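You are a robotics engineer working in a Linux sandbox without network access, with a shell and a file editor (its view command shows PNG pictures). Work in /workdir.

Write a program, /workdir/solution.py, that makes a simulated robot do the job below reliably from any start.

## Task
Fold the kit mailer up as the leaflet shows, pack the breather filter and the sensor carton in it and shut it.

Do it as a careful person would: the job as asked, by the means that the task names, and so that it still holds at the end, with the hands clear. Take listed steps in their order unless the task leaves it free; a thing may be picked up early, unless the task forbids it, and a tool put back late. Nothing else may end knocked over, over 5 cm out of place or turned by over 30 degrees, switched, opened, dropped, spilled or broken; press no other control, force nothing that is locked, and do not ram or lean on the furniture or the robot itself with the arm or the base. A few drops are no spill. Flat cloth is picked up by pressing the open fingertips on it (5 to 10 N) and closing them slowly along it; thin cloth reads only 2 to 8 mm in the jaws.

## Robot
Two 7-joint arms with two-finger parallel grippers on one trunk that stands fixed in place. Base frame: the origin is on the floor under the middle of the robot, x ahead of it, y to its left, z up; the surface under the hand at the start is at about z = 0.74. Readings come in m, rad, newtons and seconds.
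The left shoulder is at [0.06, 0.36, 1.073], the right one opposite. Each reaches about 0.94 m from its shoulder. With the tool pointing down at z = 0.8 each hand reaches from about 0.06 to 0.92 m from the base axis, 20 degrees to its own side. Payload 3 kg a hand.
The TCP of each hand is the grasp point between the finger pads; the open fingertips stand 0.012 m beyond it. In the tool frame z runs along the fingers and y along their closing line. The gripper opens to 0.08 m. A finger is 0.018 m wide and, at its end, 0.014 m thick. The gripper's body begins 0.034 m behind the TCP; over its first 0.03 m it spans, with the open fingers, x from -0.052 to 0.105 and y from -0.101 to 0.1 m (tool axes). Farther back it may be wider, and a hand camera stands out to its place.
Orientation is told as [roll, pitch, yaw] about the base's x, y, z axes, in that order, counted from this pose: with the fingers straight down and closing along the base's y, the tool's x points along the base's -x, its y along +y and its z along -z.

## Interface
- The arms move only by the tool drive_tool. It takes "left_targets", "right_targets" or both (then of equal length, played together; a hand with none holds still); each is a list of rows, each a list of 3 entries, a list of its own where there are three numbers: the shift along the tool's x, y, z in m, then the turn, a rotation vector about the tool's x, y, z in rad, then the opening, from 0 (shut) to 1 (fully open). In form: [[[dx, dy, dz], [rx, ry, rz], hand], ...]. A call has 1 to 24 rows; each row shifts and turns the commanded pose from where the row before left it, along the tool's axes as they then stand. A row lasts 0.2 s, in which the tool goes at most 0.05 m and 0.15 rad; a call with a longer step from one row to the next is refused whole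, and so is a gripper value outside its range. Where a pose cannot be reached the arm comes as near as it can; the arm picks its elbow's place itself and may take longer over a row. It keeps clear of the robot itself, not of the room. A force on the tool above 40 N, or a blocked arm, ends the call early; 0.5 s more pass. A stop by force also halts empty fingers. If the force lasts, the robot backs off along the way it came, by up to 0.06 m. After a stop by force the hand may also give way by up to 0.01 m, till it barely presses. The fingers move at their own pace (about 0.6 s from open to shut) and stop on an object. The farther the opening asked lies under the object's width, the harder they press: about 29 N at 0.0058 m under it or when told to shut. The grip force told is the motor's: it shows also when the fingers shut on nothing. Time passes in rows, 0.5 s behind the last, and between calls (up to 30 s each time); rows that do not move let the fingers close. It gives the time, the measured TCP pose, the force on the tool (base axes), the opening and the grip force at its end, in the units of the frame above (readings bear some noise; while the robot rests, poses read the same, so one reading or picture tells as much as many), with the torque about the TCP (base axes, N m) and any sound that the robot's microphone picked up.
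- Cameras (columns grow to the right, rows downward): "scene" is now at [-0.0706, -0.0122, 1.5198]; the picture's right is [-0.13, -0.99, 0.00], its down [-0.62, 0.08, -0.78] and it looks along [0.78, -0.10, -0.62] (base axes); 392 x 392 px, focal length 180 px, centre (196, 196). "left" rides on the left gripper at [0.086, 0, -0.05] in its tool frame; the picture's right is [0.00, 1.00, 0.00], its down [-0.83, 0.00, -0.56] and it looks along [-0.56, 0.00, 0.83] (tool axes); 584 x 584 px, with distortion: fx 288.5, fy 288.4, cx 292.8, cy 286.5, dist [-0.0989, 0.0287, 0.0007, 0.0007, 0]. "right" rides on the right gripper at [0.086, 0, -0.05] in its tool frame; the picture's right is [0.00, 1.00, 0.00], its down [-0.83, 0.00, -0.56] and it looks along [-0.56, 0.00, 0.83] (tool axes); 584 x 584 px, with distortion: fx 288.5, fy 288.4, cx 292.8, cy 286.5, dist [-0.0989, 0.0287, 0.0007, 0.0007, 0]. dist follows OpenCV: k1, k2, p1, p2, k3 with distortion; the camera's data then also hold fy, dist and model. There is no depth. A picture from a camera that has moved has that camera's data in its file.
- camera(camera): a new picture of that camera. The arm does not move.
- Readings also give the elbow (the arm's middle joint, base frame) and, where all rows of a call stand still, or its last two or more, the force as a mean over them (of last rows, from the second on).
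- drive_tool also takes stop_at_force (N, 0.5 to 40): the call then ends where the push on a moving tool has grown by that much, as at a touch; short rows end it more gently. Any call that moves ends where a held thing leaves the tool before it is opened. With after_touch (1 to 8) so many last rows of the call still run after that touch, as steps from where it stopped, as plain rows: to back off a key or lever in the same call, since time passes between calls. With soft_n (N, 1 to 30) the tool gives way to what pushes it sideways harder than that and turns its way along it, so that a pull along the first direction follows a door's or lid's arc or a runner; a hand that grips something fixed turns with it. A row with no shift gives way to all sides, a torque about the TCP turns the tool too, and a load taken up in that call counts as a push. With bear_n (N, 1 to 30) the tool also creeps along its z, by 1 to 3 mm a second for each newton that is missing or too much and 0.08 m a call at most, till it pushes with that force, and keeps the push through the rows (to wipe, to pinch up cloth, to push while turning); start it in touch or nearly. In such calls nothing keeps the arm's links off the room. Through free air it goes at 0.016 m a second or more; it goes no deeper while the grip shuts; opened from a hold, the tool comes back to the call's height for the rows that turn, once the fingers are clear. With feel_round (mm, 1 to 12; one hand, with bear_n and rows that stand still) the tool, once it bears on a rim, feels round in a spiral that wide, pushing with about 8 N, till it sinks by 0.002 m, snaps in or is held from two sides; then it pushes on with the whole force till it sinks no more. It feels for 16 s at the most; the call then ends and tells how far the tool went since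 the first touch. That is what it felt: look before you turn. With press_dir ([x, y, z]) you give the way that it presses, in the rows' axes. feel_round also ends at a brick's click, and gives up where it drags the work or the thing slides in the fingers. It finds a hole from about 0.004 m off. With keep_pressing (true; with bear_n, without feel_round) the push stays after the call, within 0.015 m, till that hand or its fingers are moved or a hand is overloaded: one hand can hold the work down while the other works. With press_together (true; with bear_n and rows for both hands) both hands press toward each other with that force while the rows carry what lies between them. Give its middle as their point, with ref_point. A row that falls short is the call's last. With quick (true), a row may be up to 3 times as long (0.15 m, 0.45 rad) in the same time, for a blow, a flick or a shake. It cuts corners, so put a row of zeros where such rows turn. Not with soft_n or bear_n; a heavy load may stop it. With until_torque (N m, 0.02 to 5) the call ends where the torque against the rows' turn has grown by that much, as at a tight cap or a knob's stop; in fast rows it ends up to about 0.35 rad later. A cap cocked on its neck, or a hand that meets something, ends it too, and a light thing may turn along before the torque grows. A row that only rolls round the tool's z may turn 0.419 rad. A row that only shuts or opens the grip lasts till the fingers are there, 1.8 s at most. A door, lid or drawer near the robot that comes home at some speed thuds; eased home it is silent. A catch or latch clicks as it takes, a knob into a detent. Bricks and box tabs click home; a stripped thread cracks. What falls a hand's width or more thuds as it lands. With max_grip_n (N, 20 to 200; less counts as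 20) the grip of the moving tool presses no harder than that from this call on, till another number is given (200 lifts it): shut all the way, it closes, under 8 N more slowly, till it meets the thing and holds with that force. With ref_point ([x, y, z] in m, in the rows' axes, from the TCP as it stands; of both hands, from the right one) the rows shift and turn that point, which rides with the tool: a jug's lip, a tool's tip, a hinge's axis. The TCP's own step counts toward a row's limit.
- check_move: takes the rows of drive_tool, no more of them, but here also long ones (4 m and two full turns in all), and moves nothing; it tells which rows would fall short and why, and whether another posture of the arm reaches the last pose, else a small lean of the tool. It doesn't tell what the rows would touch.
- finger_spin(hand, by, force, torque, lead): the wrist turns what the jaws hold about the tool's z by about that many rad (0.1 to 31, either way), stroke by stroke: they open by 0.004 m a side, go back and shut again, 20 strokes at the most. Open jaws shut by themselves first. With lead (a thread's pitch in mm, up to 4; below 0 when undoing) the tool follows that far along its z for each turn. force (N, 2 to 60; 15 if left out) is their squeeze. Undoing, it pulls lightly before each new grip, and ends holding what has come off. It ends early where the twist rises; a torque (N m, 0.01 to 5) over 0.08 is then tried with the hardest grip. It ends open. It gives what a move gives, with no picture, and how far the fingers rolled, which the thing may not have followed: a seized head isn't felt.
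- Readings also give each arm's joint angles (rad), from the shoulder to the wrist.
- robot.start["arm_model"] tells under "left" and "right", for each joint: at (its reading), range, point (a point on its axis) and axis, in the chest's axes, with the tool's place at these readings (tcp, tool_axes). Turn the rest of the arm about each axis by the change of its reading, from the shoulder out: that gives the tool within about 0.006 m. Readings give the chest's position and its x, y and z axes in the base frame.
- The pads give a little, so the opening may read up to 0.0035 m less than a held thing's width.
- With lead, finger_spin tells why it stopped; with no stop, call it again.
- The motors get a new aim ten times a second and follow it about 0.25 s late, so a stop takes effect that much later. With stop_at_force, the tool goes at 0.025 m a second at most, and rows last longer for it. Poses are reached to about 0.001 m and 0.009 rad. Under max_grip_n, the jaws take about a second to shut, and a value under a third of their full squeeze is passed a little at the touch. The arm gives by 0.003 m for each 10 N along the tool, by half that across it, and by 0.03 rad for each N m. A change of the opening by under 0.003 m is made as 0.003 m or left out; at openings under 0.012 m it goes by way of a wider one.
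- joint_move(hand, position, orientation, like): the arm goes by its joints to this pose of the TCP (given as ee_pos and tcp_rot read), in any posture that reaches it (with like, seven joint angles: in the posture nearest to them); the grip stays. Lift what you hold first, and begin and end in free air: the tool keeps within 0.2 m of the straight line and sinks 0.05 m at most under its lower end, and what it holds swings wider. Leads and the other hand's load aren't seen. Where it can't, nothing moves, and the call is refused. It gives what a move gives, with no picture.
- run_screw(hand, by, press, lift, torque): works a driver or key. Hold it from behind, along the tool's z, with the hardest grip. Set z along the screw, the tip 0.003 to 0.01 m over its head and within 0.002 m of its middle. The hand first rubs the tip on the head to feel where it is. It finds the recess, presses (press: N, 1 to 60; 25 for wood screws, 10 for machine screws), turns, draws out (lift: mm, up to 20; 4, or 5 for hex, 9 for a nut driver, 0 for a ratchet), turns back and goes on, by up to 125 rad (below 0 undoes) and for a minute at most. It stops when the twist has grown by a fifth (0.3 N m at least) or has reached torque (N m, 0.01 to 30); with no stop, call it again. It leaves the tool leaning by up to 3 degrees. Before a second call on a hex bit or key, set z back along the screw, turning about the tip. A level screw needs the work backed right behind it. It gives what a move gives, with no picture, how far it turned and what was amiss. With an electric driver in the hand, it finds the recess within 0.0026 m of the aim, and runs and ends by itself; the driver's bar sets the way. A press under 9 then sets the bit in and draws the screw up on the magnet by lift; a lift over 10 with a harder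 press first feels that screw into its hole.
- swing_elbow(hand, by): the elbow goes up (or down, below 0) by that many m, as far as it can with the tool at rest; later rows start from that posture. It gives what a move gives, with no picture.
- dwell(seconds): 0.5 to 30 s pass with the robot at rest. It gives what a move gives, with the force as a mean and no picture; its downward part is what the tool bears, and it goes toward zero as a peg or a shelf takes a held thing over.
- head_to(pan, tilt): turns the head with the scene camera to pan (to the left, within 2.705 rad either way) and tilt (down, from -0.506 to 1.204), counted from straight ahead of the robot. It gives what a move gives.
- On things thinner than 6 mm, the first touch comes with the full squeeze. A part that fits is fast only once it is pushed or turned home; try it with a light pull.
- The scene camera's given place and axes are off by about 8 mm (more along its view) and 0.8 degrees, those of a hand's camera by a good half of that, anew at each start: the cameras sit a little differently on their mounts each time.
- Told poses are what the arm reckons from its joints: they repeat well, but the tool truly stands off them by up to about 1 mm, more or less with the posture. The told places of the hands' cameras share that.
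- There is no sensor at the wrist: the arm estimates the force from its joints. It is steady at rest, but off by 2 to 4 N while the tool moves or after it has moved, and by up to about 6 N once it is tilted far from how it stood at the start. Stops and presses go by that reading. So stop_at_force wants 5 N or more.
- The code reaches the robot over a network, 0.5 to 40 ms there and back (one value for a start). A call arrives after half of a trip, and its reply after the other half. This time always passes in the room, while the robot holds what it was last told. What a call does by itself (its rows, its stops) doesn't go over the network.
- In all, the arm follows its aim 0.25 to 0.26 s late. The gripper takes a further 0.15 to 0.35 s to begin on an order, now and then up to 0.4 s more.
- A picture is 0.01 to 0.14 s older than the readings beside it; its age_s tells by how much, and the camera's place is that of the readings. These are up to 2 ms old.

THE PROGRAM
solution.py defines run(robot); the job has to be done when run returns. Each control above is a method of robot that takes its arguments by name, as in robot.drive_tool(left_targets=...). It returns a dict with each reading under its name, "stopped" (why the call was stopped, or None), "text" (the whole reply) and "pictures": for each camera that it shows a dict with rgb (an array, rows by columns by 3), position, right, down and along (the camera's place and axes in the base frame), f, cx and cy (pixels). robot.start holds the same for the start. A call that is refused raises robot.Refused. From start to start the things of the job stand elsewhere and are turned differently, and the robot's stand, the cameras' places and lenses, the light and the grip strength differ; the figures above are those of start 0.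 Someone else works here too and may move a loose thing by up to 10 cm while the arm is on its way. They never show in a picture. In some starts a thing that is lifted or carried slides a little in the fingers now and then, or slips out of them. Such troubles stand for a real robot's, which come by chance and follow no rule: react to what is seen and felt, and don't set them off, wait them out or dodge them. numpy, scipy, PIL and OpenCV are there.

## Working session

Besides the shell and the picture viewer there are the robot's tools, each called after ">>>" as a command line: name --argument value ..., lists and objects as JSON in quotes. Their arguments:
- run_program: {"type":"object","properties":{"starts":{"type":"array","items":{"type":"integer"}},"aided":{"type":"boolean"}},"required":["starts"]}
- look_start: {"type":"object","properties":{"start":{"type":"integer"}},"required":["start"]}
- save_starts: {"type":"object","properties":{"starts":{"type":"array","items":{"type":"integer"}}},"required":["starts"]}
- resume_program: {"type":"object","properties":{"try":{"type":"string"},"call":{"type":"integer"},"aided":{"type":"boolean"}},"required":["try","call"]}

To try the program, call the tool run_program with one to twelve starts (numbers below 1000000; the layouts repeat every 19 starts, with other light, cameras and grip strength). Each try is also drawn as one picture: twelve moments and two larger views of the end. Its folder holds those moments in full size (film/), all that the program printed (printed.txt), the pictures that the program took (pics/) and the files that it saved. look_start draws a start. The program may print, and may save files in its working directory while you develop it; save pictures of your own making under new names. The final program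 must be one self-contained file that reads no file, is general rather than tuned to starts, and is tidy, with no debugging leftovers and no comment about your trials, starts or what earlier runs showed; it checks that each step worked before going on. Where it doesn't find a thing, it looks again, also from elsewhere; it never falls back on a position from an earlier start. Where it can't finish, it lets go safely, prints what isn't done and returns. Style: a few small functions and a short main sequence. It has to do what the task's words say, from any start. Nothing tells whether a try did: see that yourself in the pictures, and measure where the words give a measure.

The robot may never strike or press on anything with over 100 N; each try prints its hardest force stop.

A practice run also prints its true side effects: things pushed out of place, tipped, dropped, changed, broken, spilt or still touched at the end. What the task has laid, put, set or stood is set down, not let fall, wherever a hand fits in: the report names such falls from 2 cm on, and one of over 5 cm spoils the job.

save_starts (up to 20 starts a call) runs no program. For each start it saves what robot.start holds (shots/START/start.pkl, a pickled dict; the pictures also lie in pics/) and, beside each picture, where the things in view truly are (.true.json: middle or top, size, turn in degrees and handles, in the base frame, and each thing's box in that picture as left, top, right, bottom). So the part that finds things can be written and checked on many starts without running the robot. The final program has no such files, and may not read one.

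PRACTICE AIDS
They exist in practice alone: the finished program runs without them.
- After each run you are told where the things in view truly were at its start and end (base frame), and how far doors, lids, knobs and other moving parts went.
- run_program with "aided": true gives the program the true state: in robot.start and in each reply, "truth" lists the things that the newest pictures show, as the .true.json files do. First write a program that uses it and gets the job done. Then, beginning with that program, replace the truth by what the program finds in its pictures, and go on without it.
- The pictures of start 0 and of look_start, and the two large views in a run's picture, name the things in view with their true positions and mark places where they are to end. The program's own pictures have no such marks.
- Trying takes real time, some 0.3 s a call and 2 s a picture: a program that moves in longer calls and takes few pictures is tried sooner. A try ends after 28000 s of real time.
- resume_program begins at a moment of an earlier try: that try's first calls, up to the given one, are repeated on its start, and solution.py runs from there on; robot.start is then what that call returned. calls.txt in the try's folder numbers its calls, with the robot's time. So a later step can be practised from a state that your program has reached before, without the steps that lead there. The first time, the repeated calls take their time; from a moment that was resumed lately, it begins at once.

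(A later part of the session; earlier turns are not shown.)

```bash
cd /workdir; ls; ls dev runs | tail -80; cat mk lg; wc -l dev/*.py
```

```text
dev
lg
mk
pics
runs
shots
solution.py
start0
dev:
base.py
e1.py
e10.py
e11.py
e12.py
e13.py
e14.py
e15.py
e16.py
e2.py
e3.py
e4.py
e5.py
e6.py
e7.py
e8.py
e9.py
geo.py
model.py
mont.py
off.py
steps.py
steps_old.py

runs:
002_start0
003_start0
004_start0
005_start0
006_start0
007_start0
008_start0
009_start0
010_start0
011_start0
012_start0
013_start0
014_start0
015_start0
016_start0
017_start0
018_start0
019_start0
020_start0
021_start0
022_start0
023_start0
024_start0
025_start0
026_start0
027_start0
028_start0
029_start11
029_start15
029_start16
030_start15
031_start0
032_start0
033_start0
034_start0
035_start0
036_start0
037_start0
038_start0
039_start0
040_start0
041_start0
042_start0
043_start0
044_start0
045_start0
046_start0
047_start0
048_start0
049_start0
#!/bin/bash
cd /workdir; cat dev/base.py dev/model.py dev/steps.py dev/$1.py > solution.py; python3 -c "import ast;ast.parse(open('solution.py').read())"
#!/bin/bash
cd /workdir; for D in $(ls -d runs/* | tail -${1:-1}); do echo $D; cat $D/log.txt | cut -c1-${2:-220}; grep -A12 Traceback $D/printed.txt; done
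  172 dev/base.py
   18 dev/e1.py
   26 dev/e10.py
   20 dev/e11.py
   16 dev/e12.py
    9 dev/e13.py
    8 dev/e14.py
   11 dev/e15.py
   11 dev/e16.py
   37 dev/e2.py
   27 dev/e3.py
   12 dev/e4.py
   28 dev/e5.py
   14 dev/e6.py
   18 dev/e7.py
   16 dev/e8.py
   23 dev/e9.py
   35 dev/geo.py
   97 dev/model.py
   14 dev/mont.py
   11 dev/off.py
  188 dev/steps.py
  110 dev/steps_old.py
  921 total
```

```bash
cd /workdir; cat dev/base.py dev/model.py
```

```text
import numpy as np, cv2
from scipy.spatial.transform import Rotation as Rot

DOWN = np.diag([-1.0, 1.0, -1.0])
TABLE = 740.0
def Rx(a): return Rot.from_euler('x', a, degrees=True).as_matrix()
def Ry(a): return Rot.from_euler('y', a, degrees=True).as_matrix()
def Rz(a): return Rot.from_euler('z', a, degrees=True).as_matrix()
def rpy_to_R(rpy): return Rot.from_euler('xyz', rpy).as_matrix() @ DOWN
def V(*a): return np.array(a, float)
def sind(a): return np.sin(np.radians(a))
def cosd(a): return np.cos(np.radians(a))
UP = V(0, 0, 1)
np.set_printoptions(suppress=True)
def log(*a):
    with open('log.txt', 'a') as f: print(*a, file=f)

def P(p, R, g=None, tip=(0, 0, 12)):
    """pose with the tool point tip at p (mm, work frame); g opening in mm"""
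    return (V(*p) - R @ V(*tip), R, g)

def hand_boxes(g):
    B = [((0, 0, 34 - 68 - 39), (22, 102, 39)), ((0, 0, -135), (42, 42, 35)), ((90, 0, -68), (17, 13, 17)), ((50, 0, -88), (28, 6, 12))]
    for sy in (-1, 1): B += [((0, sy * (g / 2 + 7), 3), (9, 7, 9)), ((0, sy * (g / 2 + 16), -20), (10, 10, 14))]
    return [(V(*c), V(*e)) for c, e in B]
CORNERS = np.array(np.meshgrid(*[(-1, 1)] * 3)).reshape(3, -1).T
def lowest(pose):
    p, R, g = pose
    return min(((CORNERS * e + c) @ R[2]).min() for c, e in hand_boxes(g or 0)) + p[2]
def above(pose, z=1.5):
    return (pose[0] + V(0, 0, max(0, z - lowest(pose))), pose[1], pose[2])
GRID = np.array(np.meshgrid(*[np.linspace(-1, 1, 9)] * 3)).reshape(3, -1).T
GRID = GRID[np.abs(GRID).max(1) > .99]
def hand_gap(a, b):
    best = (1e9, None)
    for (p, R, g), (q, S, k) in ((a, b), (b, a)):
        for i, (c, e) in enumerate(hand_boxes(g)):
            pts = ((GRID * e + c) @ R.T + p - q) @ S
            for j, (c2, e2) in enumerate(hand_boxes(k)):
                d = np.abs(pts - c2) - e2
                d = (np.linalg.norm(np.maximum(d, 0), axis=1) + np.minimum(d.max(1), 0)).min()
                if d < best[0]: best = (round(d), (i, j))
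    return best

def short(n): return ''.join(w[0] for w in n.split()[2:]) if n != 'kit mailer lid' else 'lid'
class Stop(Exception): pass
class Bot:
    def __init__(s, robot):
        s.r = robot
        s.last = robot.start
        s.p = {}; s.R = {}; s.g = {}
        s.n = 0; s.moved = []; s.T = {}; s.A = {}; s.warn = True
        for h in ('left', 'right'):
            s.sync(h)
            s.g[h] = min(80, s.last[h + '_gripper_width'] * 1e3)
            if s.last[h + '_gripper_force'] > 10: s.g[h] = 0
        s.o = V(0, 0, TABLE); s.B = np.eye(3)
    def call(s, name, **kw):
        s.n += 1
        r = getattr(s.r, name)(**kw)
        s.last = {**s.last, **r}
        return r
    def frame(s, x, y, th):
        s.o = V(x, y, TABLE); s.B = Rz(th); s.th = th
    def sync(s, h):
        s.p[h] = np.array(s.last[h + '_ee_pos']) * 1e3; s.R[h] = rpy_to_R(s.last[h + '_tcp_rot'])
    def where(s, h, tip=(0, 0, 12)):
        p = np.array(s.last[h + '_ee_pos']) * 1e3; R = rpy_to_R(s.last[h + '_tcp_rot'])
        return s.B.T @ (p + R @ V(*tip) - s.o)
    def cmd(s, h):
        return s.B.T @ (s.p[h] - s.o), s.B.T @ s.R[h], s.g[h]
    def force(s, h): return s.B.T @ s.last[h + '_wrist_force']
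    def shift(s, h, d, g=None):
        p, R, _ = s.cmd(h); return (p + V(*d), R, g)
    def rows(s, h, p, R, g, n):
        out = []
        p0, R0 = s.p[h], s.R[h]
        rv = Rot.from_matrix(R0.T @ R).as_rotvec() / n
        Rk = R0
        for k in range(n):
            out.append([(Rk.T @ (p - p0) / n / 1e3).tolist(), rv.tolist(), g / 80])
            Rk = Rk @ Rot.from_rotvec(rv).as_matrix()
        s.p[h], s.R[h], s.g[h] = p, R, g
        return out
    def path(s, step=40, turn=0.13, opts={}, **tg):
        tg = {h: (v if isinstance(v, list) else [v]) for h, v in tg.items()}
        N = max(len(v) for v in tg.values()); s.moved = list(tg)
        rows = {h + '_targets': [] for h in tg}
        A = s.angles(); cloud = {n: placed(n, v, A) for n, v in SAMPLES.items()}; near = {}
        for k in range(N):
            n = 1; T = {}
            for h, v in tg.items():
                p, R, g = v[min(k, len(v) - 1)]
                if step > 6 and lowest((p, R, s.g[h] if g is None else g)) < 0: log('   LOW', h, k); raise Stop
                p, R = s.o + s.B @ p, s.B @ R
                g = s.g[h] if g is None else g
                T[h] = (p, R, g)
                n = max(n, int(np.ceil(np.linalg.norm(p - s.p[h]) / step - 1e-6)), int(np.ceil(Rot.from_matrix(s.R[h].T @ R).magnitude() / turn - 1e-6)))
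            for h in T:
                a, Ra = s.p[h], s.R[h]
                rows[h + '_targets'] += s.rows(h, *T[h], n)
                rv = Rot.from_matrix(Ra.T @ s.R[h]).as_rotvec(); m = 1 + int(max(np.linalg.norm(s.p[h] - a) / 20, np.linalg.norm(rv) / 0.15))
                for f in np.arange(1, m + 1) / m:
                    G = card_gaps((s.B.T @ (a + f * (s.p[h] - a) - s.o), s.B.T @ Ra @ Rot.from_rotvec(rv * f).as_matrix(), s.g[h]), None, range(4), cloud)
                    for key, d in G.items():
                        if d < near.get((h[0],) + key, (2,))[0]: near[(h[0],) + key] = (d, k)
            if k == N - 1 or k % 3 == 0:
                gap = hand_gap(*[(s.p[h], s.R[h], s.g[h]) for h in ('left', 'right')])
                if gap[0] < 8: log('   hands', gap, k)
        if near and s.warn: log('   near', *[f"{k[0]}.{k[1]}/{k[2]} {d:.0f}@{i}" for k, (d, i) in near.items()])
        if s.warn and any(d < -2.5 and k[1] != 'body' for k, (d, i) in near.items()): raise Stop
        n = len(next(iter(rows.values())))
        for i in range(0, n, 24):
            s.call('drive_tool', **{k: v[i:i + 24] for k, v in rows.items()}, **opts)
            notes = [l for l in s.last['text'].split('\n') if not l.startswith(('left_', 'right_', 'clock', 'chest', 'head', 'left joints', 'right joints', 'stops so far'))]
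            if notes: log('   !', *[n[:200] for n in notes])
            if s.last['stopped']:
                s.show('STOP'); s.snap('scene', 'left', 'right'); raise Stop
        for h in tg:
            e = np.linalg.norm(np.array(s.last[h + '_ee_pos']) * 1e3 - s.p[h])
            if e > 18:
                s.show(f'OFF {h} {e:.0f}'); s.snap('scene', 'left', 'right'); raise Stop
        return True
    def grip(s, h, g, **opts):
        p, R, _ = s.cmd(h); s.path(opts=opts, **{h: (p, R, g)})
    def wait(s, t): s.call('dwell', seconds=t)
    def snap(s, *cams):
        for c in cams: s.call('camera', camera=c)
    def things(s):
        T = s.last.get('truth') or []
        if isinstance(T, dict): T = T['things']
        return {t['name']: t for t in T}
    def angles(s):
        s.A.update({short(n): t['now'] for n, t in s.things().items() if 'now' in t}); return s.A
    def locate(s):
        T = s.things(); m = T['kit mailer']; th = m['yaw'] + 90
        L = []
        for n, t in T.items():
            k = {'left outer wall': (0, 108.2), 'right outer wall': (0, -108.2), 'back wall': (66.4, 0), 'front wall': (-66.4, 0)}.get(n[11:])
            if k: L.append((V(*k), V(*t['pivot'][:2]) * 1e3))
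        L.append((V(0, 0), V(*m['centre'][:2]) * 1e3))
        A = np.array([a for a, _ in L]); W = np.array([w for _, w in L])
        if len(L) > 2:
            a = A - A.mean(0); w = W - W.mean(0)
            th = np.degrees(np.arctan2((a[:, 0] * w[:, 1] - a[:, 1] * w[:, 0]).sum(), (a * w).sum()))
        c = W.mean(0) - Rz(th)[:2, :2] @ A.mean(0)
        s.frame(*c, th); log('located', c.round(1), round(th, 1))
    def show(s, tag='', hands=('left', 'right')):
        T = s.things()
        ab = lambda n: ''.join(w[0] for w in n.split()[2:]) if n != 'kit mailer lid' else 'lid'
        txt = ' '.join(sorted(f"{ab(n)}={t['now']:.0f}" for n, t in T.items() if 'now' in t and abs(t['now']) > 1.5 and (abs(t['now'] - s.T.get(n, 0)) > 1 or tag.endswith('free'))))
        s.T.update({n: t['now'] for n, t in T.items() if 'now' in t})
        if 'kit mailer' in T:
            m = T['kit mailer']
            c = s.B.T @ (V(*m['centre']) * 1e3 - s.o)
            txt += f" | {c.round(0)} {m['yaw'] + 90 - s.th:.0f} t{m['tilt']}"
        if hands == ('left', 'right'): hands = s.moved
        for h in hands:
            txt += f" | {h[0]} {s.where(h).round(1)} F{s.force(h).round(0)} {arm_gaps(s, h)}"
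        log(f'{s.n}/{s.last["clock"]:.0f}s', tag, txt)

L0 = Rz(-90) @ DOWN
R0 = Rz(90) @ DOWN

def run(robot):
    try: main(Bot(robot))
    except Stop: pass
def park(b, *hands):
    o, th = b.o.copy(), b.th
    b.frame(0, 0, 0)
    b.path(**{h: P((430, 330, 200), L0) if h == 'left' else P((430, -330, 200), R0) for h in hands})
    b.frame(o[0], o[1], th)

def mirrored(poly): return poly + [(x, -y) for x, y in poly[::-1]]
def blank():
    """name: parent, a point of the crease, the way the panel leads from it, outline; as the blank lies flat"""
    T = {'floor': (None, (0, 0), (1, 0), mirrored([(-66.4, 108.2), (66.4, 108.2)])),
         'fw': ('floor', (-66.4, 0), (-1, 0), mirrored([(-66.4, 105), (-129.4, 105)])),
         'bw': ('floor', (66.4, 0), (1, 0), mirrored([(66.4, 105), (129.4, 105)])),
         'lid': ('bw', (129.4, 0), (1, 0), mirrored([(129.4, 97), (259, 97)])),
         'tf': ('lid', (259, 0), (1, 0), mirrored([(259, 92), (296, 92), (310, 86), (315.5, 72)]))}
    for n, s in (('l', 1), ('r', -1)):
        def add(name, parent, y, poly): T[n + name] = (parent, (0, s * y), (0, s), [(a, s * c) for a, c in poly])
        for name, parent, k in (('fe', 'fw', -1), ('be', 'bw', 1)):
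            add(name, parent, 105, [(k * a, c) for a, c in ((68, 105), (68, 166), (111, 166), (125, 140), (127, 105))])
        add('ow', 'floor', 108.2, [(-66, 108.2), (-66, 171.2), (66, 171.2), (66, 108.2)])
        add('wt', n + 'ow', 171.2, [(-66, 171.2), (-62, 178.2), (62, 178.2), (66, 171.2)])
        add('iw', n + 'wt', 178.2, [(-62, 178.2), (-59.5, 238), (59.5, 238), (62, 178.2)])
        add('lw', 'lid', 97, [(131, 97), (137, 115), (155, 135), (185, 150), (233, 150), (250, 97)])
    return T
BLANK = blank()

def placed(name, pts, A):
    """where points of a panel, given as the blank lies flat, are when the creases stand at angles A"""
    pts = np.array(pts, float)
    if pts.shape[-1] == 2: pts = np.concatenate([pts, np.full(pts.shape[:-1] + (1,), 1.5)], -1)
    while name != 'floor':
        parent, at, out, _ = BLANK[name]
        at = V(*at, 1.5)
        pts = (pts - at) @ Rot.from_rotvec(np.cross(V(*out, 0), UP) * np.radians(A.get(name, 0))).as_matrix().T + at
        name = parent
    return pts

def _samples(poly):
    c = np.array(poly, np.float32); lo, hi = c.min(0), c.max(0)
    pts = [(x, y) for x in np.arange(lo[0], hi[0], 8) for y in np.arange(lo[1], hi[1], 8) if cv2.pointPolygonTest(c, (float(x), float(y)), False) >= 0]
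    for a, d in zip(c, np.roll(c, -1, 0)): pts += list(np.linspace(a, d, 2 + int(np.linalg.norm(d - a) / 4)))
    return np.array(pts)
SAMPLES = {n: _samples(v[3]) for n, v in BLANK.items()}
PARTS = ['body', 'link', 'cam', 'bracket', 'pad-', 'finger-', 'pad+', 'finger+']
def card_gaps(pose, A, parts=range(8), cloud=None):
    p, R, g = pose; out = {}
    cloud = cloud or {n: placed(n, v, A) for n, v in SAMPLES.items()}
    B = hand_boxes(g)
    for n, pts in cloud.items():
        q = (pts - p) @ R
        for i in parts:
            c, e = B[i]
            d = np.abs(q - c) - e
            if i == 1: d = np.c_[np.hypot(q[:, 0], q[:, 1]) - 42, d[:, 2]]
            out[PARTS[i], n] = (np.linalg.norm(np.maximum(d, 0), axis=1) + np.minimum(d.max(1), 0)).min() - 1.5
    return out

ARM = {'left': {'at': [0.21014, -0.30194, 0.14137, 2.45411, 0.04939, 0.98698, 0.31643], 'point': [[0.06, 0.36, 0.0], [0.06, 0.36, 0.0], [-0.0319, 0.3796, 0.3017], [0.042, 0.352, 0.326], [0.3882, 0.2338, 0.1831], [0.3882, 0.2338, 0.1831], [0.4718, 0.2064, 0.0761]], 'axis': [[0.0, 0.0, -1.0], [0.2086, 0.978, 0.0], [0.2908, -0.062, -0.9548], [0.3381, 0.9402, 0.0419], [-0.7927, 0.2605, 0.5511], [0.3127, 0.9499, 0.0008], [-0.0004, -0.0007, 1.0]], 'tcp': [0.4719, 0.2064, -0.0239], 'tool_axes': [[-1.0, 0.0016, -0.0004], [0.0016, 1.0, 0.0007], [0.0004, 0.0007, -1.0]], 'range': [[-2.86234, 2.86234], [-1.72788, 1.72788], [-2.86234, 2.86234], [0.10472, 3.03687], [-2.86234, 2.86234], [-0.57596, 3.12414], [-3.64774, 2.07694]]}, 'right': {'at': [0.24504, 0.22777, 0.08482, 1.97414, -0.02356, 0.94056, 0.34174], 'point': [[0.06, -0.36, 0.0], [0.06, -0.36, 0.0], [0.1292, -0.3427, 0.3078], [0.2052, -0.3165, 0.2893], [0.544, -0.1981, 0.1296], [0.544, -0.1981, 0.1296], [0.6269, -0.1686, 0.0226]], 'axis': [[0.0, 0.0, 1.0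], [-0.2426, 0.9701, 0.0], [0.2191, 0.0548, 0.9742], [-0.3217, 0.9466, 0.0191], [0.7613, 0.2706, -0.5893], [-0.3349, 0.9423, 0.0001], [0.0001, 0.0001, -1.0]], 'tcp': [0.6269, -0.1686, -0.0774], 'tool_axes': [[-1.0, 0.0002, -0.0001], [0.0002, 1.0, 0.0001], [0.0001, 0.0001, -1.0]], 'range': [[-2.86234, 2.86234], [-1.72788, 1.72788], [-2.86234, 2.86234], [0.10472, 3.03687], [-2.86234, 2.86234], [-0.57596, 3.12414], [-3.64774, 2.07694]]}}
def fk(h, q):
    m = ARM[h]; R = np.eye(3); t = np.zeros(3); pts = []; axes = []
    for p, a, q0, qi in zip(m['point'], m['axis'], m['at'], q):
        p, a = R @ V(*p) * 1e3 + t, R @ V(*a); a /= np.linalg.norm(a)
        pts.append(p + V(0, 0, 1073)); axes.append(a)
        D = Rot.from_rotvec(a * (qi - q0)).as_matrix(); R = D @ R; t = D @ (t - p) + p
    return pts, axes, R @ V(*m['tcp']) * 1e3 + t + V(0, 0, 1073), R @ np.array(m['tool_axes']).T
def seg_gap(pts, a, c, r):
    u = np.clip((pts - a) @ (c - a) / ((c - a) @ (c - a)), 0, 1)
    return np.linalg.norm(pts - a - u[:, None] * (c - a), axis=1).min() - r
def arm_gaps(b, h):
    pts, ax, tcp, R = fk(h, b.last[h + '_joint angles']); w = pts[4]; z = R[:, 2]
    caps = {'l6': (tcp - 180 * z, tcp - 250 * z, 45), 'w-': (w, w - 80 * ax[5], 52), 'fore': (w, pts[3], 45)}
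    q = b.last[h + '_joint angles']; u = (w - pts[0]) / np.linalg.norm(w - pts[0]); e = pts[3] - pts[0]; side = np.cross(UP, u); side /= np.linalg.norm(side)
    out = [f'sw{np.degrees(np.arctan2(e @ side * SIDE[h], e @ np.cross(u, side))):.0f} q{q[4]:.1f},{q[5]:.1f},{q[6]:.1f}']
    for k, (a, c, r) in caps.items():
        d, n = min((seg_gap(placed(n, SAMPLES[n], b.angles()) @ b.B.T + b.o, a, c, r), n) for n in SAMPLES)
        if d < 25: out.append(f'{h[0]}.{k}/{n}={d:.0f}')
    return ' '.join(out)

def swivel(h, pts):
    u = pts[4] - pts[0]; u = u / np.linalg.norm(u); e = pts[3] - pts[0]
    side = np.cross(UP, u); side /= np.linalg.norm(side)
    return np.arctan2(e @ side * (1 if h == 'left' else -1), e @ np.cross(u, side))
def ik(h, p, R, sw, q=None, n=60):
    """joint angles for a tool pose in the base frame; the elbow swung outward by sw degrees (None: least motion)"""
    s = 1 if h == 'left' else -1
    q = V(0.1 * s, 0.5, -0.4 * s, 2.1, 0.3 * s, 0.9, 0) if q is None else np.array(q, float)
    for _ in range(n):
        pts, ax, tcp, T = fk(h, q)
        e = np.r_[(p - tcp) / 300, Rot.from_matrix(R @ T.T).as_rotvec()]
        J = np.array([np.r_[np.cross(a, tcp - c) / 300, a] for c, a in zip(pts, ax)]).T
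        if sw is not None:
            s0 = swivel(h, pts)
            J = np.vstack([J, [(swivel(h, fk(h, q + 1e-4 * d)[0]) - s0) / 1e-4 for d in np.eye(7)]]); e = np.r_[e, np.radians(sw) - s0]
        if np.abs(e).max() < 1e-3: break
        dq = J.T @ np.linalg.solve(J @ J.T + 1e-3 * np.eye(len(e)), e)
        q = q + dq / max(1, np.abs(dq).max() / 0.4)
    return q, np.abs(e).max()
def capsules(h, q):
    pts, ax, tcp, R = fk(h, q); w = pts[4]; z = R[:, 2]; y = R[:, 1]
    return {'hand': (tcp - 73 * z - 65 * y, tcp - 73 * z + 65 * y, 40), 'l6': (tcp - 130 * z, tcp - 250 * z, 45), 'w': (w, w - 80 * ax[5], 52), 'fore': (w - 60 * ax[5], pts[3], 50), 'elbow': (pts[3] - 60 * ax[3], pts[3] + 60 * ax[3], 65)}
def arms_gap(ql, qr):
    A, B = capsules('left', ql), capsules('right', qr)
    return min((round(seg_gap(np.linspace(a[0], a[1], 12), c[0], c[1], a[2] + c[2])), i, j) for i, a in A.items() for j, c in B.items())
```

```bash
cd /workdir; cat dev/steps.py; cat dev/e16.py; cat runs/049_start0/calls.txt | tail -45
```

```text
SIDE = {'left': 1, 'right': -1}
OUT = {'left': L0, 'right': R0}
OTHER = {'left': 'right', 'right': 'left'}

def hold(b, h, x, y, R, g, force=18, zc=3.0, side=(0, 0)):
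    """press with the lowest corner of the fingers"""
    low = min((R @ V(sx * 9, sy * (g / 2 + 14), 0))[2] for sx in (-1, 1) for sy in (-1, 1))
    b.path(**{h: [P((x, y, 70), R, g), P((x, y, zc + 18 - low), R)]})
    b.path(step=5, **{h: P((x, y, zc + 4 - low), R)})
    f0 = b.force(h)
    b.path(step=1.2, **{h: P((x, y, zc - low - 0.3 * force), R)})
    for _ in range(2):
        e = b.force(h) - f0 - V(*side, force)
        b.path(step=3, **{h: b.shift(h, np.clip(e * V(.35, .35, .33), -4, 4))})
    b.show('hold', [h])

def lift_off(b, h, dz=60):
    b.path(step=15, **{h: b.shift(h, (0, 0, dz))})

def arc(hinge, out, r, a):
    return V(*hinge, 1.5) + V(*out, 0) * r * cosd(a) + UP * r * sind(a)

def face(R, way, g=0):
    """the fingertips' edge that leads when the hand moves that way"""
    w = R.T @ way
    return V(9 * np.sign(w[0]), 0, 12) if abs(w[0]) > abs(w[1]) else V(0, (14 + g / 2) * np.sign(w[1]), 12)

def edge_lift(b, h, R, hinge, out, r, top, push):
    o3 = V(*out, 0); tip = face(R, -o3)
    at = lambda a, d, z: P(arc(hinge, out, r, a) + o3 * d + UP * (z - 1.5), R, 0, tip)
    b.path(**{h: [at(0, 7, 60), at(0, 7, 15), at(0, 7, 4)]})
    f0 = b.force(h)
    b.path(step=0.7, **{h: at(0, 7, -2)})
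    z = -1.5
    d = -push
    b.path(step=2, **{h: [at(0, 7, z), at(0, d, z)]}); b.show('in', [h])
    b.path(step=1.5, **{h: at(0, d, z + 6)}); b.show(f'z{z:.1f}', [h])
    a0 = np.degrees(6 / r)
    A = np.linspace(a0, top, 16)
    b.path(step=r / 15, **{h: [at(a, d, z) for a in A[:6]]}); b.show('up', [h])
    b.path(step=r / 15, **{h: [at(a, d, z) for a in A[6:]]}); b.show('up', [h])
    b.path(**{h: b.shift(h, o3 * (0.3 * r + 25) + UP * 10)}); b.show('free', [h])

def catch(b, h, R, hinge, out, r, a0=10, depth=20):
    """raise a flap that rests above a0 with the outer pad, and pinch it"""
    o3 = V(*out, 0); s = np.sign(R[:, 1] @ o3)
    pad = lambda p, g: P(p, R, g, (0, s * g / 2, 12))
    start = arc(hinge, out, r + 8, 0)
    b.path(**{h: [pad(start + UP * 70, 50), pad(start + UP * 8, 50)]})
    b.path(step=3, **{h: pad(start + UP * 2, 50)})
    pts = []
    for a in np.arange(a0, 90.1, 5):
        k = max(0, a - 55) / 35
        p = arc(hinge, out, r - 0.5, a) + o3 * 1.5 * sind(a) - UP * (9 + k * (depth - 9))
        pts.append(pad(p, 50 - 40 * k))
    for i in range(0, len(pts), 6):
        b.path(step=8, **{h: pts[i:i + 6]}); b.show('up', [h])
    b.path(step=3, **{h: P(arc(hinge, out, r - depth, 90), R, 0)})
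    b.grip(h, 0); b.show('pinched'); log(b.last[h + '_gripper_width'], b.last[h + '_gripper_force'])
    if b.last[h + '_gripper_width'] < 0.001: raise Stop

def overfold_front(b, h, y):
    R = OUT[h]; s = np.sign(R[0, 1])
    b.grip(h, 30)
    pad = lambda a, g=30: P(arc((-66.4, y), (-1, 0), 48, a) + 1.5 * V(-sind(a), 0, -cosd(a)), R, g, (0, -s * g / 2, 12))
    b.path(step=6, **{h: [pad(a) for a in range(90, 151, 5)]}); b.show('over')
    b.wait(1)
    b.path(step=6, **{h: [pad(a) for a in (153, 156)]}); b.show('over')
    b.wait(4); b.show('over')
    b.path(step=10, **{h: [pad(a) for a in range(150, 70, -10)]}); lift_off(b, h, 80); b.show('free')

def prise(b, h, R, hinge, out, rn, top, push):
    o3 = V(*out, 0); tip = face(R, -o3)
    at = lambda a, d, z: P(arc(hinge, out, rn(a), a) + o3 * d + UP * (z - 1.5), R, 0, tip)
    b.path(**{h: [at(0, 7, 80), at(0, 7, 15), at(0, 7, 4)]})
    b.path(step=0.7, **{h: at(0, 7, -1.5)})
    b.path(step=2, **{h: at(0, -push, -1.5)}); b.show('in')
    b.path(step=1.5, **{h: at(0, -push, 4.5)})
    A = np.linspace(0, top, 11)[1:]
    for i in (0, 5):
        b.path(step=rn(0) / 15, **{h: [at(a, -push, -1.5) for a in A[i:i + 5]]}); b.show('up')
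    b.wait(1)
    b.path(**{h: at(top, 30 + rn(0) * (1 - cosd(top)), 0)}); b.show('free')

def raise_back(b, h, y, top=163):
    hinge = (66.4, y); tip = V(9, 0, 12)
    rn = lambda a: np.interp(a, [0, 16, 37, 50, 63, 77, 90], [249.1, 248.5, 247, 245, 242.5, 240, 238])
    prise(b, h, Ry(-4) @ OUT[h], hinge, (1, 0), rn, 35, 7)
    R = lambda a: Ry(np.interp(a, [25, 60, 90, 122], [-4, 0, 0, 30])) @ DOWN
    edge = lambda a: above(P(arc(hinge, (1, 0), rn(a) + 2, a) - UP * np.interp(a, [8, 12, 30, 45, 90], [24, 24, 18, 12, 10]), R(a), 0, tip), 2)
    on = lambda a, r: P(arc(hinge, (1, 0), r, a) + 1.5 * V(sind(a), 0, -cosd(a)), R(a), 0, tip)
    p, R0_, _ = edge(5)
    b.path(**{h: [(p + V(12, 0, 100), R0_, 0), (p + V(12, 0, 5), R0_, 0)]}); b.path(step=4, **{h: [(p + V(12, 0, 0), R0_, 0), (p - V(4, 0, 0), R0_, 0)]})
    b.warn = False
    for a0 in (10, 35, 60):
        b.path(step=20, **{h: [edge(a) for a in range(a0, a0 + 26, 5)]}); b.show('up')
    b.path(step=25, **{h: [on(a, 236) for a in range(95, 121, 5)]}); b.show('120')
    b.path(step=20, **{h: [on(122, 180), on(124, 120), on(126, 70)]}); b.show('slid')
    b.path(step=5, **{h: [on(a, 56) for a in range(130, 151, 5)]}); b.show('over')
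    for a in np.linspace(154, top, 3):
        b.path(step=2, **{h: on(a, 56)}); b.wait(1); b.show('over')
    b.wait(2); b.show('over')
    b.path(step=10, **{h: [on(a, 58) for a in (145, 135, 125)]})
    b.path(step=30, **{h: [on(122, 120), on(120, 235)] + [on(a, 235) for a in range(110, 74, -10)] + [on(72, 300)]}); b.show('free')
    b.warn = True

def fold_ear(b, h, back, top=166):
    s = SIDE[h]; k = 1 if back else -1
    def at(e, dz=0):
        d, n = V(-k * sind(e), s * cosd(e), 0), V(k * cosd(e), s * sind(e), 0)
        R = Rx(-s * 15) @ DOWN
        if back:
            turn, tx, ty = (np.interp(e, [25, 45, 65, 90, 130], v) for v in ([0, 45, 90, 90, 90], [30, 30, 20, 15, 8], [0, 12, 22, 22, 15]))
            R = Rx(-s * tx) @ Ry(-ty) @ Rz(s * turn) @ OUT[h]
        reach = 1.5 + 9 * abs(R[:, 0] @ n) + 14 * abs(R[:, 1] @ n)
        rho = np.interp(e, [30, 90], [48, 42])
        lean = np.interp(e, [100, 160], [0, 8]) if back else 0
        return P(V(k * 66.4 + lean, s * 105, np.interp(e, [-10, 40, 90, 130], [22, 30, 36, 38]) + dz) + rho * d + reach * n, R, 0)
    e0 = -38
    p, R, _ = at(e0)
    b.path(**{h: [(p + V(0, s * 50, 75), R, 0), (p, R, 0)]})
    b.warn = False
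    b.path(step=10, **{h: [at(e) for e in np.arange(e0, 27, 8)]}); b.show('ear26')
    b.path(step=10, **{h: [at(e) for e in np.arange(34, 91, 8)]}); b.show('ear90')
    b.path(step=8, **{h: [at(e) for e in np.linspace(95, top, 10)]}); b.show('ear'); b.wait(1.5)
    b.path(step=15, **{h: [at(e) for e in np.linspace(top, 70, 6)] + [at(70, 50)]}); b.show('ear free')
    b.warn = True

def pinch_front(b, h, y, press=6, to=None):
    R = Rx(-SIDE[h] * 15) @ OUT[h]
    b.path(**{h: [P((-76, 2.5 * y, 130), R, 60), P((-76, y, 100), R, 60), P((-76, y, 43), R, 60)]})
    b.path(step=3, **{h: P((-66.4, y, 43), R, 20)}); b.grip(h, 0); b.show('pinched', [h]); log(b.last[h + '_gripper_width'])
    if to:
        grip = b.cmd(h); b.path(step=2, **{h: b.shift(h, (0, 0, 2))}); b.frame(*to)
        b.path(step=12, turn=0.05, **{h: (grip[0] + V(0, 0, 2), grip[1], 0)}); b.show('carried'); press += 2
    b.path(step=1, **{h: b.shift(h, (0, 0, -press))}); b.show('down', [h])

def let_go(b, h, press=6):
    b.path(step=2, **{h: b.shift(h, (0, 0, press))}); b.grip(h, 30); lift_off(b, h, 50)
    b.path(**{h: b.shift(h, (-20, SIDE[h] * 150, 40))})

def right_back(b, h):
    s = SIDE[h]; R = OUT[h]; at = lambda x, z=160: P((x, s * 138, z), R, 0)
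    b.path(**{h: [P((40, s * 240, 200), R, 0), at(175, 215), at(175)]})
    b.warn = False
    b.path(step=10, **{h: at(50)}); b.show('pushed')
    b.path(**{h: [at(110), at(110, 215), P((0, s * 240, 200), R, 0)]}); b.show('free')
    b.warn = True

def roll_side(b, h, x=-35, r=132.8, start=0):
    s = SIDE[h]; n = h[0]; out = (0, s); o3 = V(0, s, 0); hinge = (x, s * 108.2)
    rn = lambda a: r - np.interp(a, [0, 22, 47, 75, 100], [0, 1.2, 3, 5, 6.5])
    lead = lambda p, R, g=0: P(p, R, g, face(R, -o3, g))
    at = lambda a, d, z, R=DOWN: lead(arc(hinge, out, rn(a), a) + o3 * d + UP * (z - 1.5), R)
    if start == 0: prise(b, h, DOWN, hinge, out, rn, 50, 6)
    RL = Rx(-s * 18) @ DOWN
    b.path(**{h: [at(25, 40, 0, RL), above(at(8, 20, -12, RL), 4)]}); b.show('free')
    b.warn = False
    for A in (range(8, 41, 4), range(45, 81, 5)):
        b.path(step=10, **{h: [above(at(a, -7, -np.interp(a, [8, 60, 80], [12, 14, 15]), RL), 3) for a in A]}); b.show('up')
    def on(a, t, i, u, lean, g, pad=False):
        p = placed(n + 'iw', (x, s * (178.2 + u), 0), {n + 'ow': a, n + 'wt': t, n + 'iw': i})
        R = Rx(-s * lean) @ DOWN
        return P(p, R, g, (0, -s * (g / 2 + (0 if pad else 14)), 12))
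    b.path(step=8, **{h: [on(78, 17, 15, 45, 10, 0), on(86, 19, 17, 44, 0, 0)]}); b.show('vertical')
    b.path(step=5, **{h: on(86, 19, 17, 44, 0, 56)}); b.show('open')
    b.path(step=8, **{h: [on(91, t, t, 44, 0, 56) for t in (24, 30, 35, 40, 44.5)]}); b.show('level')
    pad = lambda y, z, g: P((x, s * y, z), DOWN, g, (0, -s * g / 2, 12))
    b.path(step=6, **{h: [pad(68, 55, 56), pad(66, 28, 56)]}); b.show('down'); b.snap(h)
    for g in (36, 24, 14):
        b.path(step=3, **{h: pad(111 - g, 26, g)}); b.show(f'g{g}'); log(b.last[h + '_gripper_width'], b.last[h + '_gripper_force'])
    b.path(step=3, **{h: P((x, s * 104.7, 26), DOWN, 0)}); b.wait(1); b.show('g0'); log(b.last[h + '_gripper_width'], b.last[h + '_gripper_force'])
    b.grip(h, 40); lift_off(b, h, 70); b.show('free'); b.snap(h, 'scene')

def home(b, h, R=DOWN, sw=50):
    p = V(520, SIDE[h] * 400, TABLE + 230)
    b.path(**{h: (b.B.T @ (p - b.o), b.B.T @ R, None)})
    q, e = ik(h, p, R, sw)
    r = b.call('joint_move', hand=h, position=(p / 1e3).tolist(), orientation=Rot.from_matrix(R @ DOWN.T).as_euler('xyz').tolist(), like=q.tolist())
    b.show('home', [h])

def lid_back(b, h, y=0):
    at = lambda x, z=232: P((x, y, z), DOWN, 0)
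    b.warn = False
    b.path(**{h: [at(100, 290), at(-50, 290), at(-50)]})
    b.path(step=10, **{h: at(80)}); b.show('lid pushed')
    b.path(**{h: [at(30), at(30, 290)]}); b.show('free')
    b.warn = True
def main(b):
    b.frame(444.7, 54, 0.3); b.p['right'][2] -= 8
    home(b, 'left')
    lift_off(b, 'right', 110); b.sync('right'); b.path(right=P((-20, -280, 200), R0, 0)); home(b, 'right', R0); b.snap('scene'); b.locate()
    pinch_front(b, 'right', -75, to=(520, 15, 0))
    fold_ear(b, 'left', False)
    b.path(left=P((-30, 270, 130), Rx(-30) @ L0, 0))
    fold_ear(b, 'left', True)
    right_back(b, 'left')
    b.path(left=P((-35, 250, 130), DOWN, 0)); b.snap('scene')
    roll_side(b, 'left')
73 119.5 s dwell
74 120.7 s drive_tool
75 122.2 s dwell
76 123.3 s drive_tool
77 124.8 s dwell
78 127.3 s dwell
79 129.2 s drive_tool
80 133.4 s drive_tool
81 136.1 s drive_tool
82 140.6 s joint_move
83 142.7 s drive_tool
84 144.0 s drive_tool
85 145.9 s drive_tool
86 149.1 s joint_move
87 149.1 s camera
88 152.4 s drive_tool
89 153.8 s drive_tool
90 154.9 s drive_tool
91 155.6 s drive_tool
92 157.7 s drive_tool
93 159.8 s drive_tool
94 163.2 s drive_tool
95 165.6 s drive_tool
96 167.7 s drive_tool
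97 170.3 s drive_tool
98 172.3 s dwell
99 175.4 s drive_tool
100 178.8 s drive_tool
101 181.0 s drive_tool
102 183.4 s drive_tool
103 187.7 s drive_tool
104 190.4 s drive_tool
105 192.4 s dwell
106 195.9 s drive_tool
107 200.9 s drive_tool
108 204.0 s drive_tool
109 206.1 s drive_tool
110 209.3 s drive_tool
111 209.3 s camera
112 210.8 s drive_tool
113 212.9 s drive_tool
114 214.3 s drive_tool
115 214.3 s camera
116 214.3 s camera
117 214.3 s camera
```

```bash
cd /workdir; ./lg 1 260; ls runs/049_start0/pics; cat dev/e10.py dev/e11.py dev/e15.py dev/mont.py
```

```text
runs/049_start0
2/141s home bw=95 fw=74 lid=16 rbe=-24 rfe=-16 | [-1.  0.  2.] 1 t0 | l [ 77.  345.2 217.5] F[ 0. -1. -0.] sw48 q-0.9,1.1,0.6
6/149s home lbe=-25 lfe=-16 | [ 0. -0.  1.] -0 t0 | r [  72.7 -454.5  218. ] F[-1.  1. -0.] sw49 q-0.9,1.1,-1.0
located [444.5  53.9] 0.0
   near r.body/rlw -11@1 r.body/lid -15@1 r.body/tf -16@1
   near r.body/lid -3@0 r.body/rlw -3@0
   near r.body/lid -3@0 r.body/rlw -2@0
10/155s pinched bw=89 fw=90 | [ 0. -1.  1.] 0 t0 | r [-66.4 -75.4  43.3] F[-1. -1.  3.] sw35 q-1.3,0.4,0.1
0.0029
12/158s carried  | [ 0. -1.  2.] 0 t1 | r [-67.  -75.6  45. ] F[-2. -1. -0.] sw39 q-1.2,0.4,-0.2
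13/160s down  | [ 1. -1.  2.] 0 t0 | r [-66.1 -75.   43.1] F[-2. -4. 17.] sw39 q-1.2,0.4,-0.2
15/166s ear26 lfe=22 | [ 1. -1.  2.] 0 t0 | l [-59.1 155.1  28.2] F[-1. -0. -1.] sw45 q-1.3,0.5,1.2
16/168s ear90 lfe=86 | [ 2. -2.  2.] -1 t0 | l [-23.6 120.6  36. ] F[-1.  0. -1.] sw47 q-1.3,0.6,1.2
17/170s ear lfe=167 | [ 2. -2.  2.] -1 t0 | l [-43.1  68.7  38.3] F[ 2.  1. -2.] sw47 q-1.3,0.6,1.3
19/175s ear free bw=88 fw=90 lbe=-25 lfe=93 rfe=-16 | [ 1. -2.  2.] 0 t0 | l [-31.1 137.   83.8] F[ 1. -0. -1.] sw47 q-1.1,0.6,1.1
22/183s ear26 bw=90 lbe=25 | [ 1. -1.  2.] 0 t0 | l [ 61.8 156.5  26.9] F[ 1.  2. -2.] sw71 q-1.3,0.7,-0.7
23/188s ear90 bw=81 lbe=86 | [ 2. -1.  2.] 0 t0 | l [ 24.7 121.6  36.2] F[ 1.  1. -0.] sw64 q-2.0,0.7,1.6
24/190s ear bw=72 fw=91 lbe=160 lid=14 | [ 2. -1.  3.] 0 t1 | l [51.5 68.2 38.4] F[-0.  1.  1.] sw64 q-1.7,0.9,1.5
26/196s ear free fw=90 lbe=88 lfe=93 lid=14 rfe=-16 | [ 2. -1.  2.] 0 t0 | l [ 31.4 137.8  83.2] F[ 0.  1. -0.] sw62 q-1.9,0.6,1.6
28/204s pushed bw=92 lid=16 | [ 1. -1.  2.] 0 t0 | l [ 51.4 139.  159.9] F[ 1. -1. -0.] sw61 q-1.2,1.2,-0.5
29/206s free bw=92 fw=90 lfe=93 lid=16 rbe=-24 rfe=-16 | [ 1. -1.  2.] 0 t0 | l [  0.5 240.7 199.7] F[ 1. -1. -1.] sw63 q-1.1,1.3,-0.6
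   ! stopped in row 5 (left hand): the force on the tool passed its limit at 55 N (the readings are from after the stop); the commanded pose is now the measured one
34/214s STOP  | [ 2. -2.  2.] 0 t0 | l [-34.3 259.5   0.3] F[-0.  0. -0.] sw48 q-1.5,0.8,1.1
115_scene.json
115_scene.png
144_scene.json
144_scene.png
148_scene.json
148_scene.png
149_left.json
149_left.png
150_right.json
150_right.png
def main(b):
    b.snap('scene'); b.locate()
    RH = Ry(38) @ DOWN
    b.path(right=P((35, -50, 120), RH, 80), left=P((-150, 120, 150), L0, 0))
    hold(b, 'right', 25, -5, RH, 80, 26, side=(3, 0)); b.snap('scene')
    edge_lift(b, 'left', L0, (-66.4, 45), (-1, 0), 63, 56, 10)
    catch(b, 'left', L0, (-65.4, 55), (-1, 0), 63)
    b.path(step=15, right=[b.shift('right', (5, 0, 14)), b.shift('right', (50, -40, 50))]); b.path(right=P((100, -250, 150), RH, 80))
    b.snap('scene'); b.locate()
    grip = b.cmd('left')
    b.path(left=b.shift('left', (0, 0, 4)))
    b.frame(450, 55, 0)
    b.path(step=20, turn=0.06, left=(grip[0] + V(0, 0, 4), grip[1], 0))
    b.path(left=grip); b.snap('scene'); b.show('carried')
    hold(b, 'right', 110, -20, RH, 80, 25); b.snap('scene')
    overfold_front(b, 'left', 55)
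    lift_off(b, 'right', 30)
    RS = Rx(15) @ R0
    b.path(left=P((100, 200, 180), DOWN, 0), right=P((20, -190, 120), RS, 80)); b.snap('scene'); b.locate()
    hold(b, 'right', 0, -192, RS, 80, 25); b.snap('scene')
    RL = Ry(-10) @ DOWN
    b.path(left=P((300, -30, 100), RL, 0))
    edge_lift(b, 'left', RL, (66.4, -60), (1, 0), 249.1, 45, 4.5)
    b.snap('scene')
    raise_back(b, 'left', -60)
    b.snap('scene')
def main(b):
    RH = Ry(38) @ DOWN
    b.frame(533.4, 50.2, -2.9)
    grip = b.cmd('left')
    b.path(left=b.shift('left', (0, 0, 4)))
    b.frame(450, 55, 0)
    b.path(step=20, turn=0.06, left=(grip[0] + V(0, 0, 4), grip[1], 0))
    b.path(step=0.8, left=grip); b.snap('scene'); b.show('carried')
    hold(b, 'right', 110, -20, RH, 80, 25); b.snap('scene')
    overfold_front(b, 'left', 55)
    lift_off(b, 'right', 30)
    RS = Rx(15) @ R0
    b.path(left=P((100, 200, 180), DOWN, 0), right=P((20, -190, 120), RS, 80)); b.snap('scene'); b.locate()
    hold(b, 'right', 0, -192, RS, 80, 25); b.snap('scene')
    RL = Ry(-10) @ DOWN
    b.path(left=P((300, -30, 100), RL, 0))
    edge_lift(b, 'left', RL, (66.4, -60), (1, 0), 249.1, 45, 4.5)
    b.snap('scene')
    raise_back(b, 'left', -60)
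    b.snap('scene')
def main(b):
    b.snap('scene'); b.locate()
    at = lambda z: dict(left=P((0, 200, z), DOWN, 0), right=P((0, -200, z), DOWN, 0))
    b.path(**at(120)); b.path(**at(20)); b.path(step=5, **at(7))
    for z in (1.0, 0.0):
        b.path(step=1, **at(z)); b.show('pressed')
    x, y, th = b.o[0], b.o[1], b.th
    for d in ((-50, 0, 0), (-50, -30, 25), (-70, 0, -20), (-70, 0, 0)):
        b.frame(x + d[0], y + d[1], th + d[2])
        b.path(step=8, **at(0)); b.show('dragged')
    b.path(step=5, **at(30)); b.show('free')
import sys,glob
from PIL import Image, ImageDraw
# usage: mont.py out cols size files...
out,cols,size=sys.argv[1],int(sys.argv[2]),int(sys.argv[3])
fs=sys.argv[4:]
rows=(len(fs)+cols-1)//cols
W=Image.new('RGB',(size*cols,size*rows))
for i,f in enumerate(fs):
    m=Image.open(f).convert('RGB')
    if f.endswith('left.png') or f.endswith('right.png'): m=m.rotate(180)
    m=m.resize((size,size),Image.LANCZOS)
    ImageDraw.Draw(m).text((3,3),f.split('/')[-1],fill=(255,255,0))
    W.paste(m,(i%cols*size,i//cols*size))
W.save(out)
```

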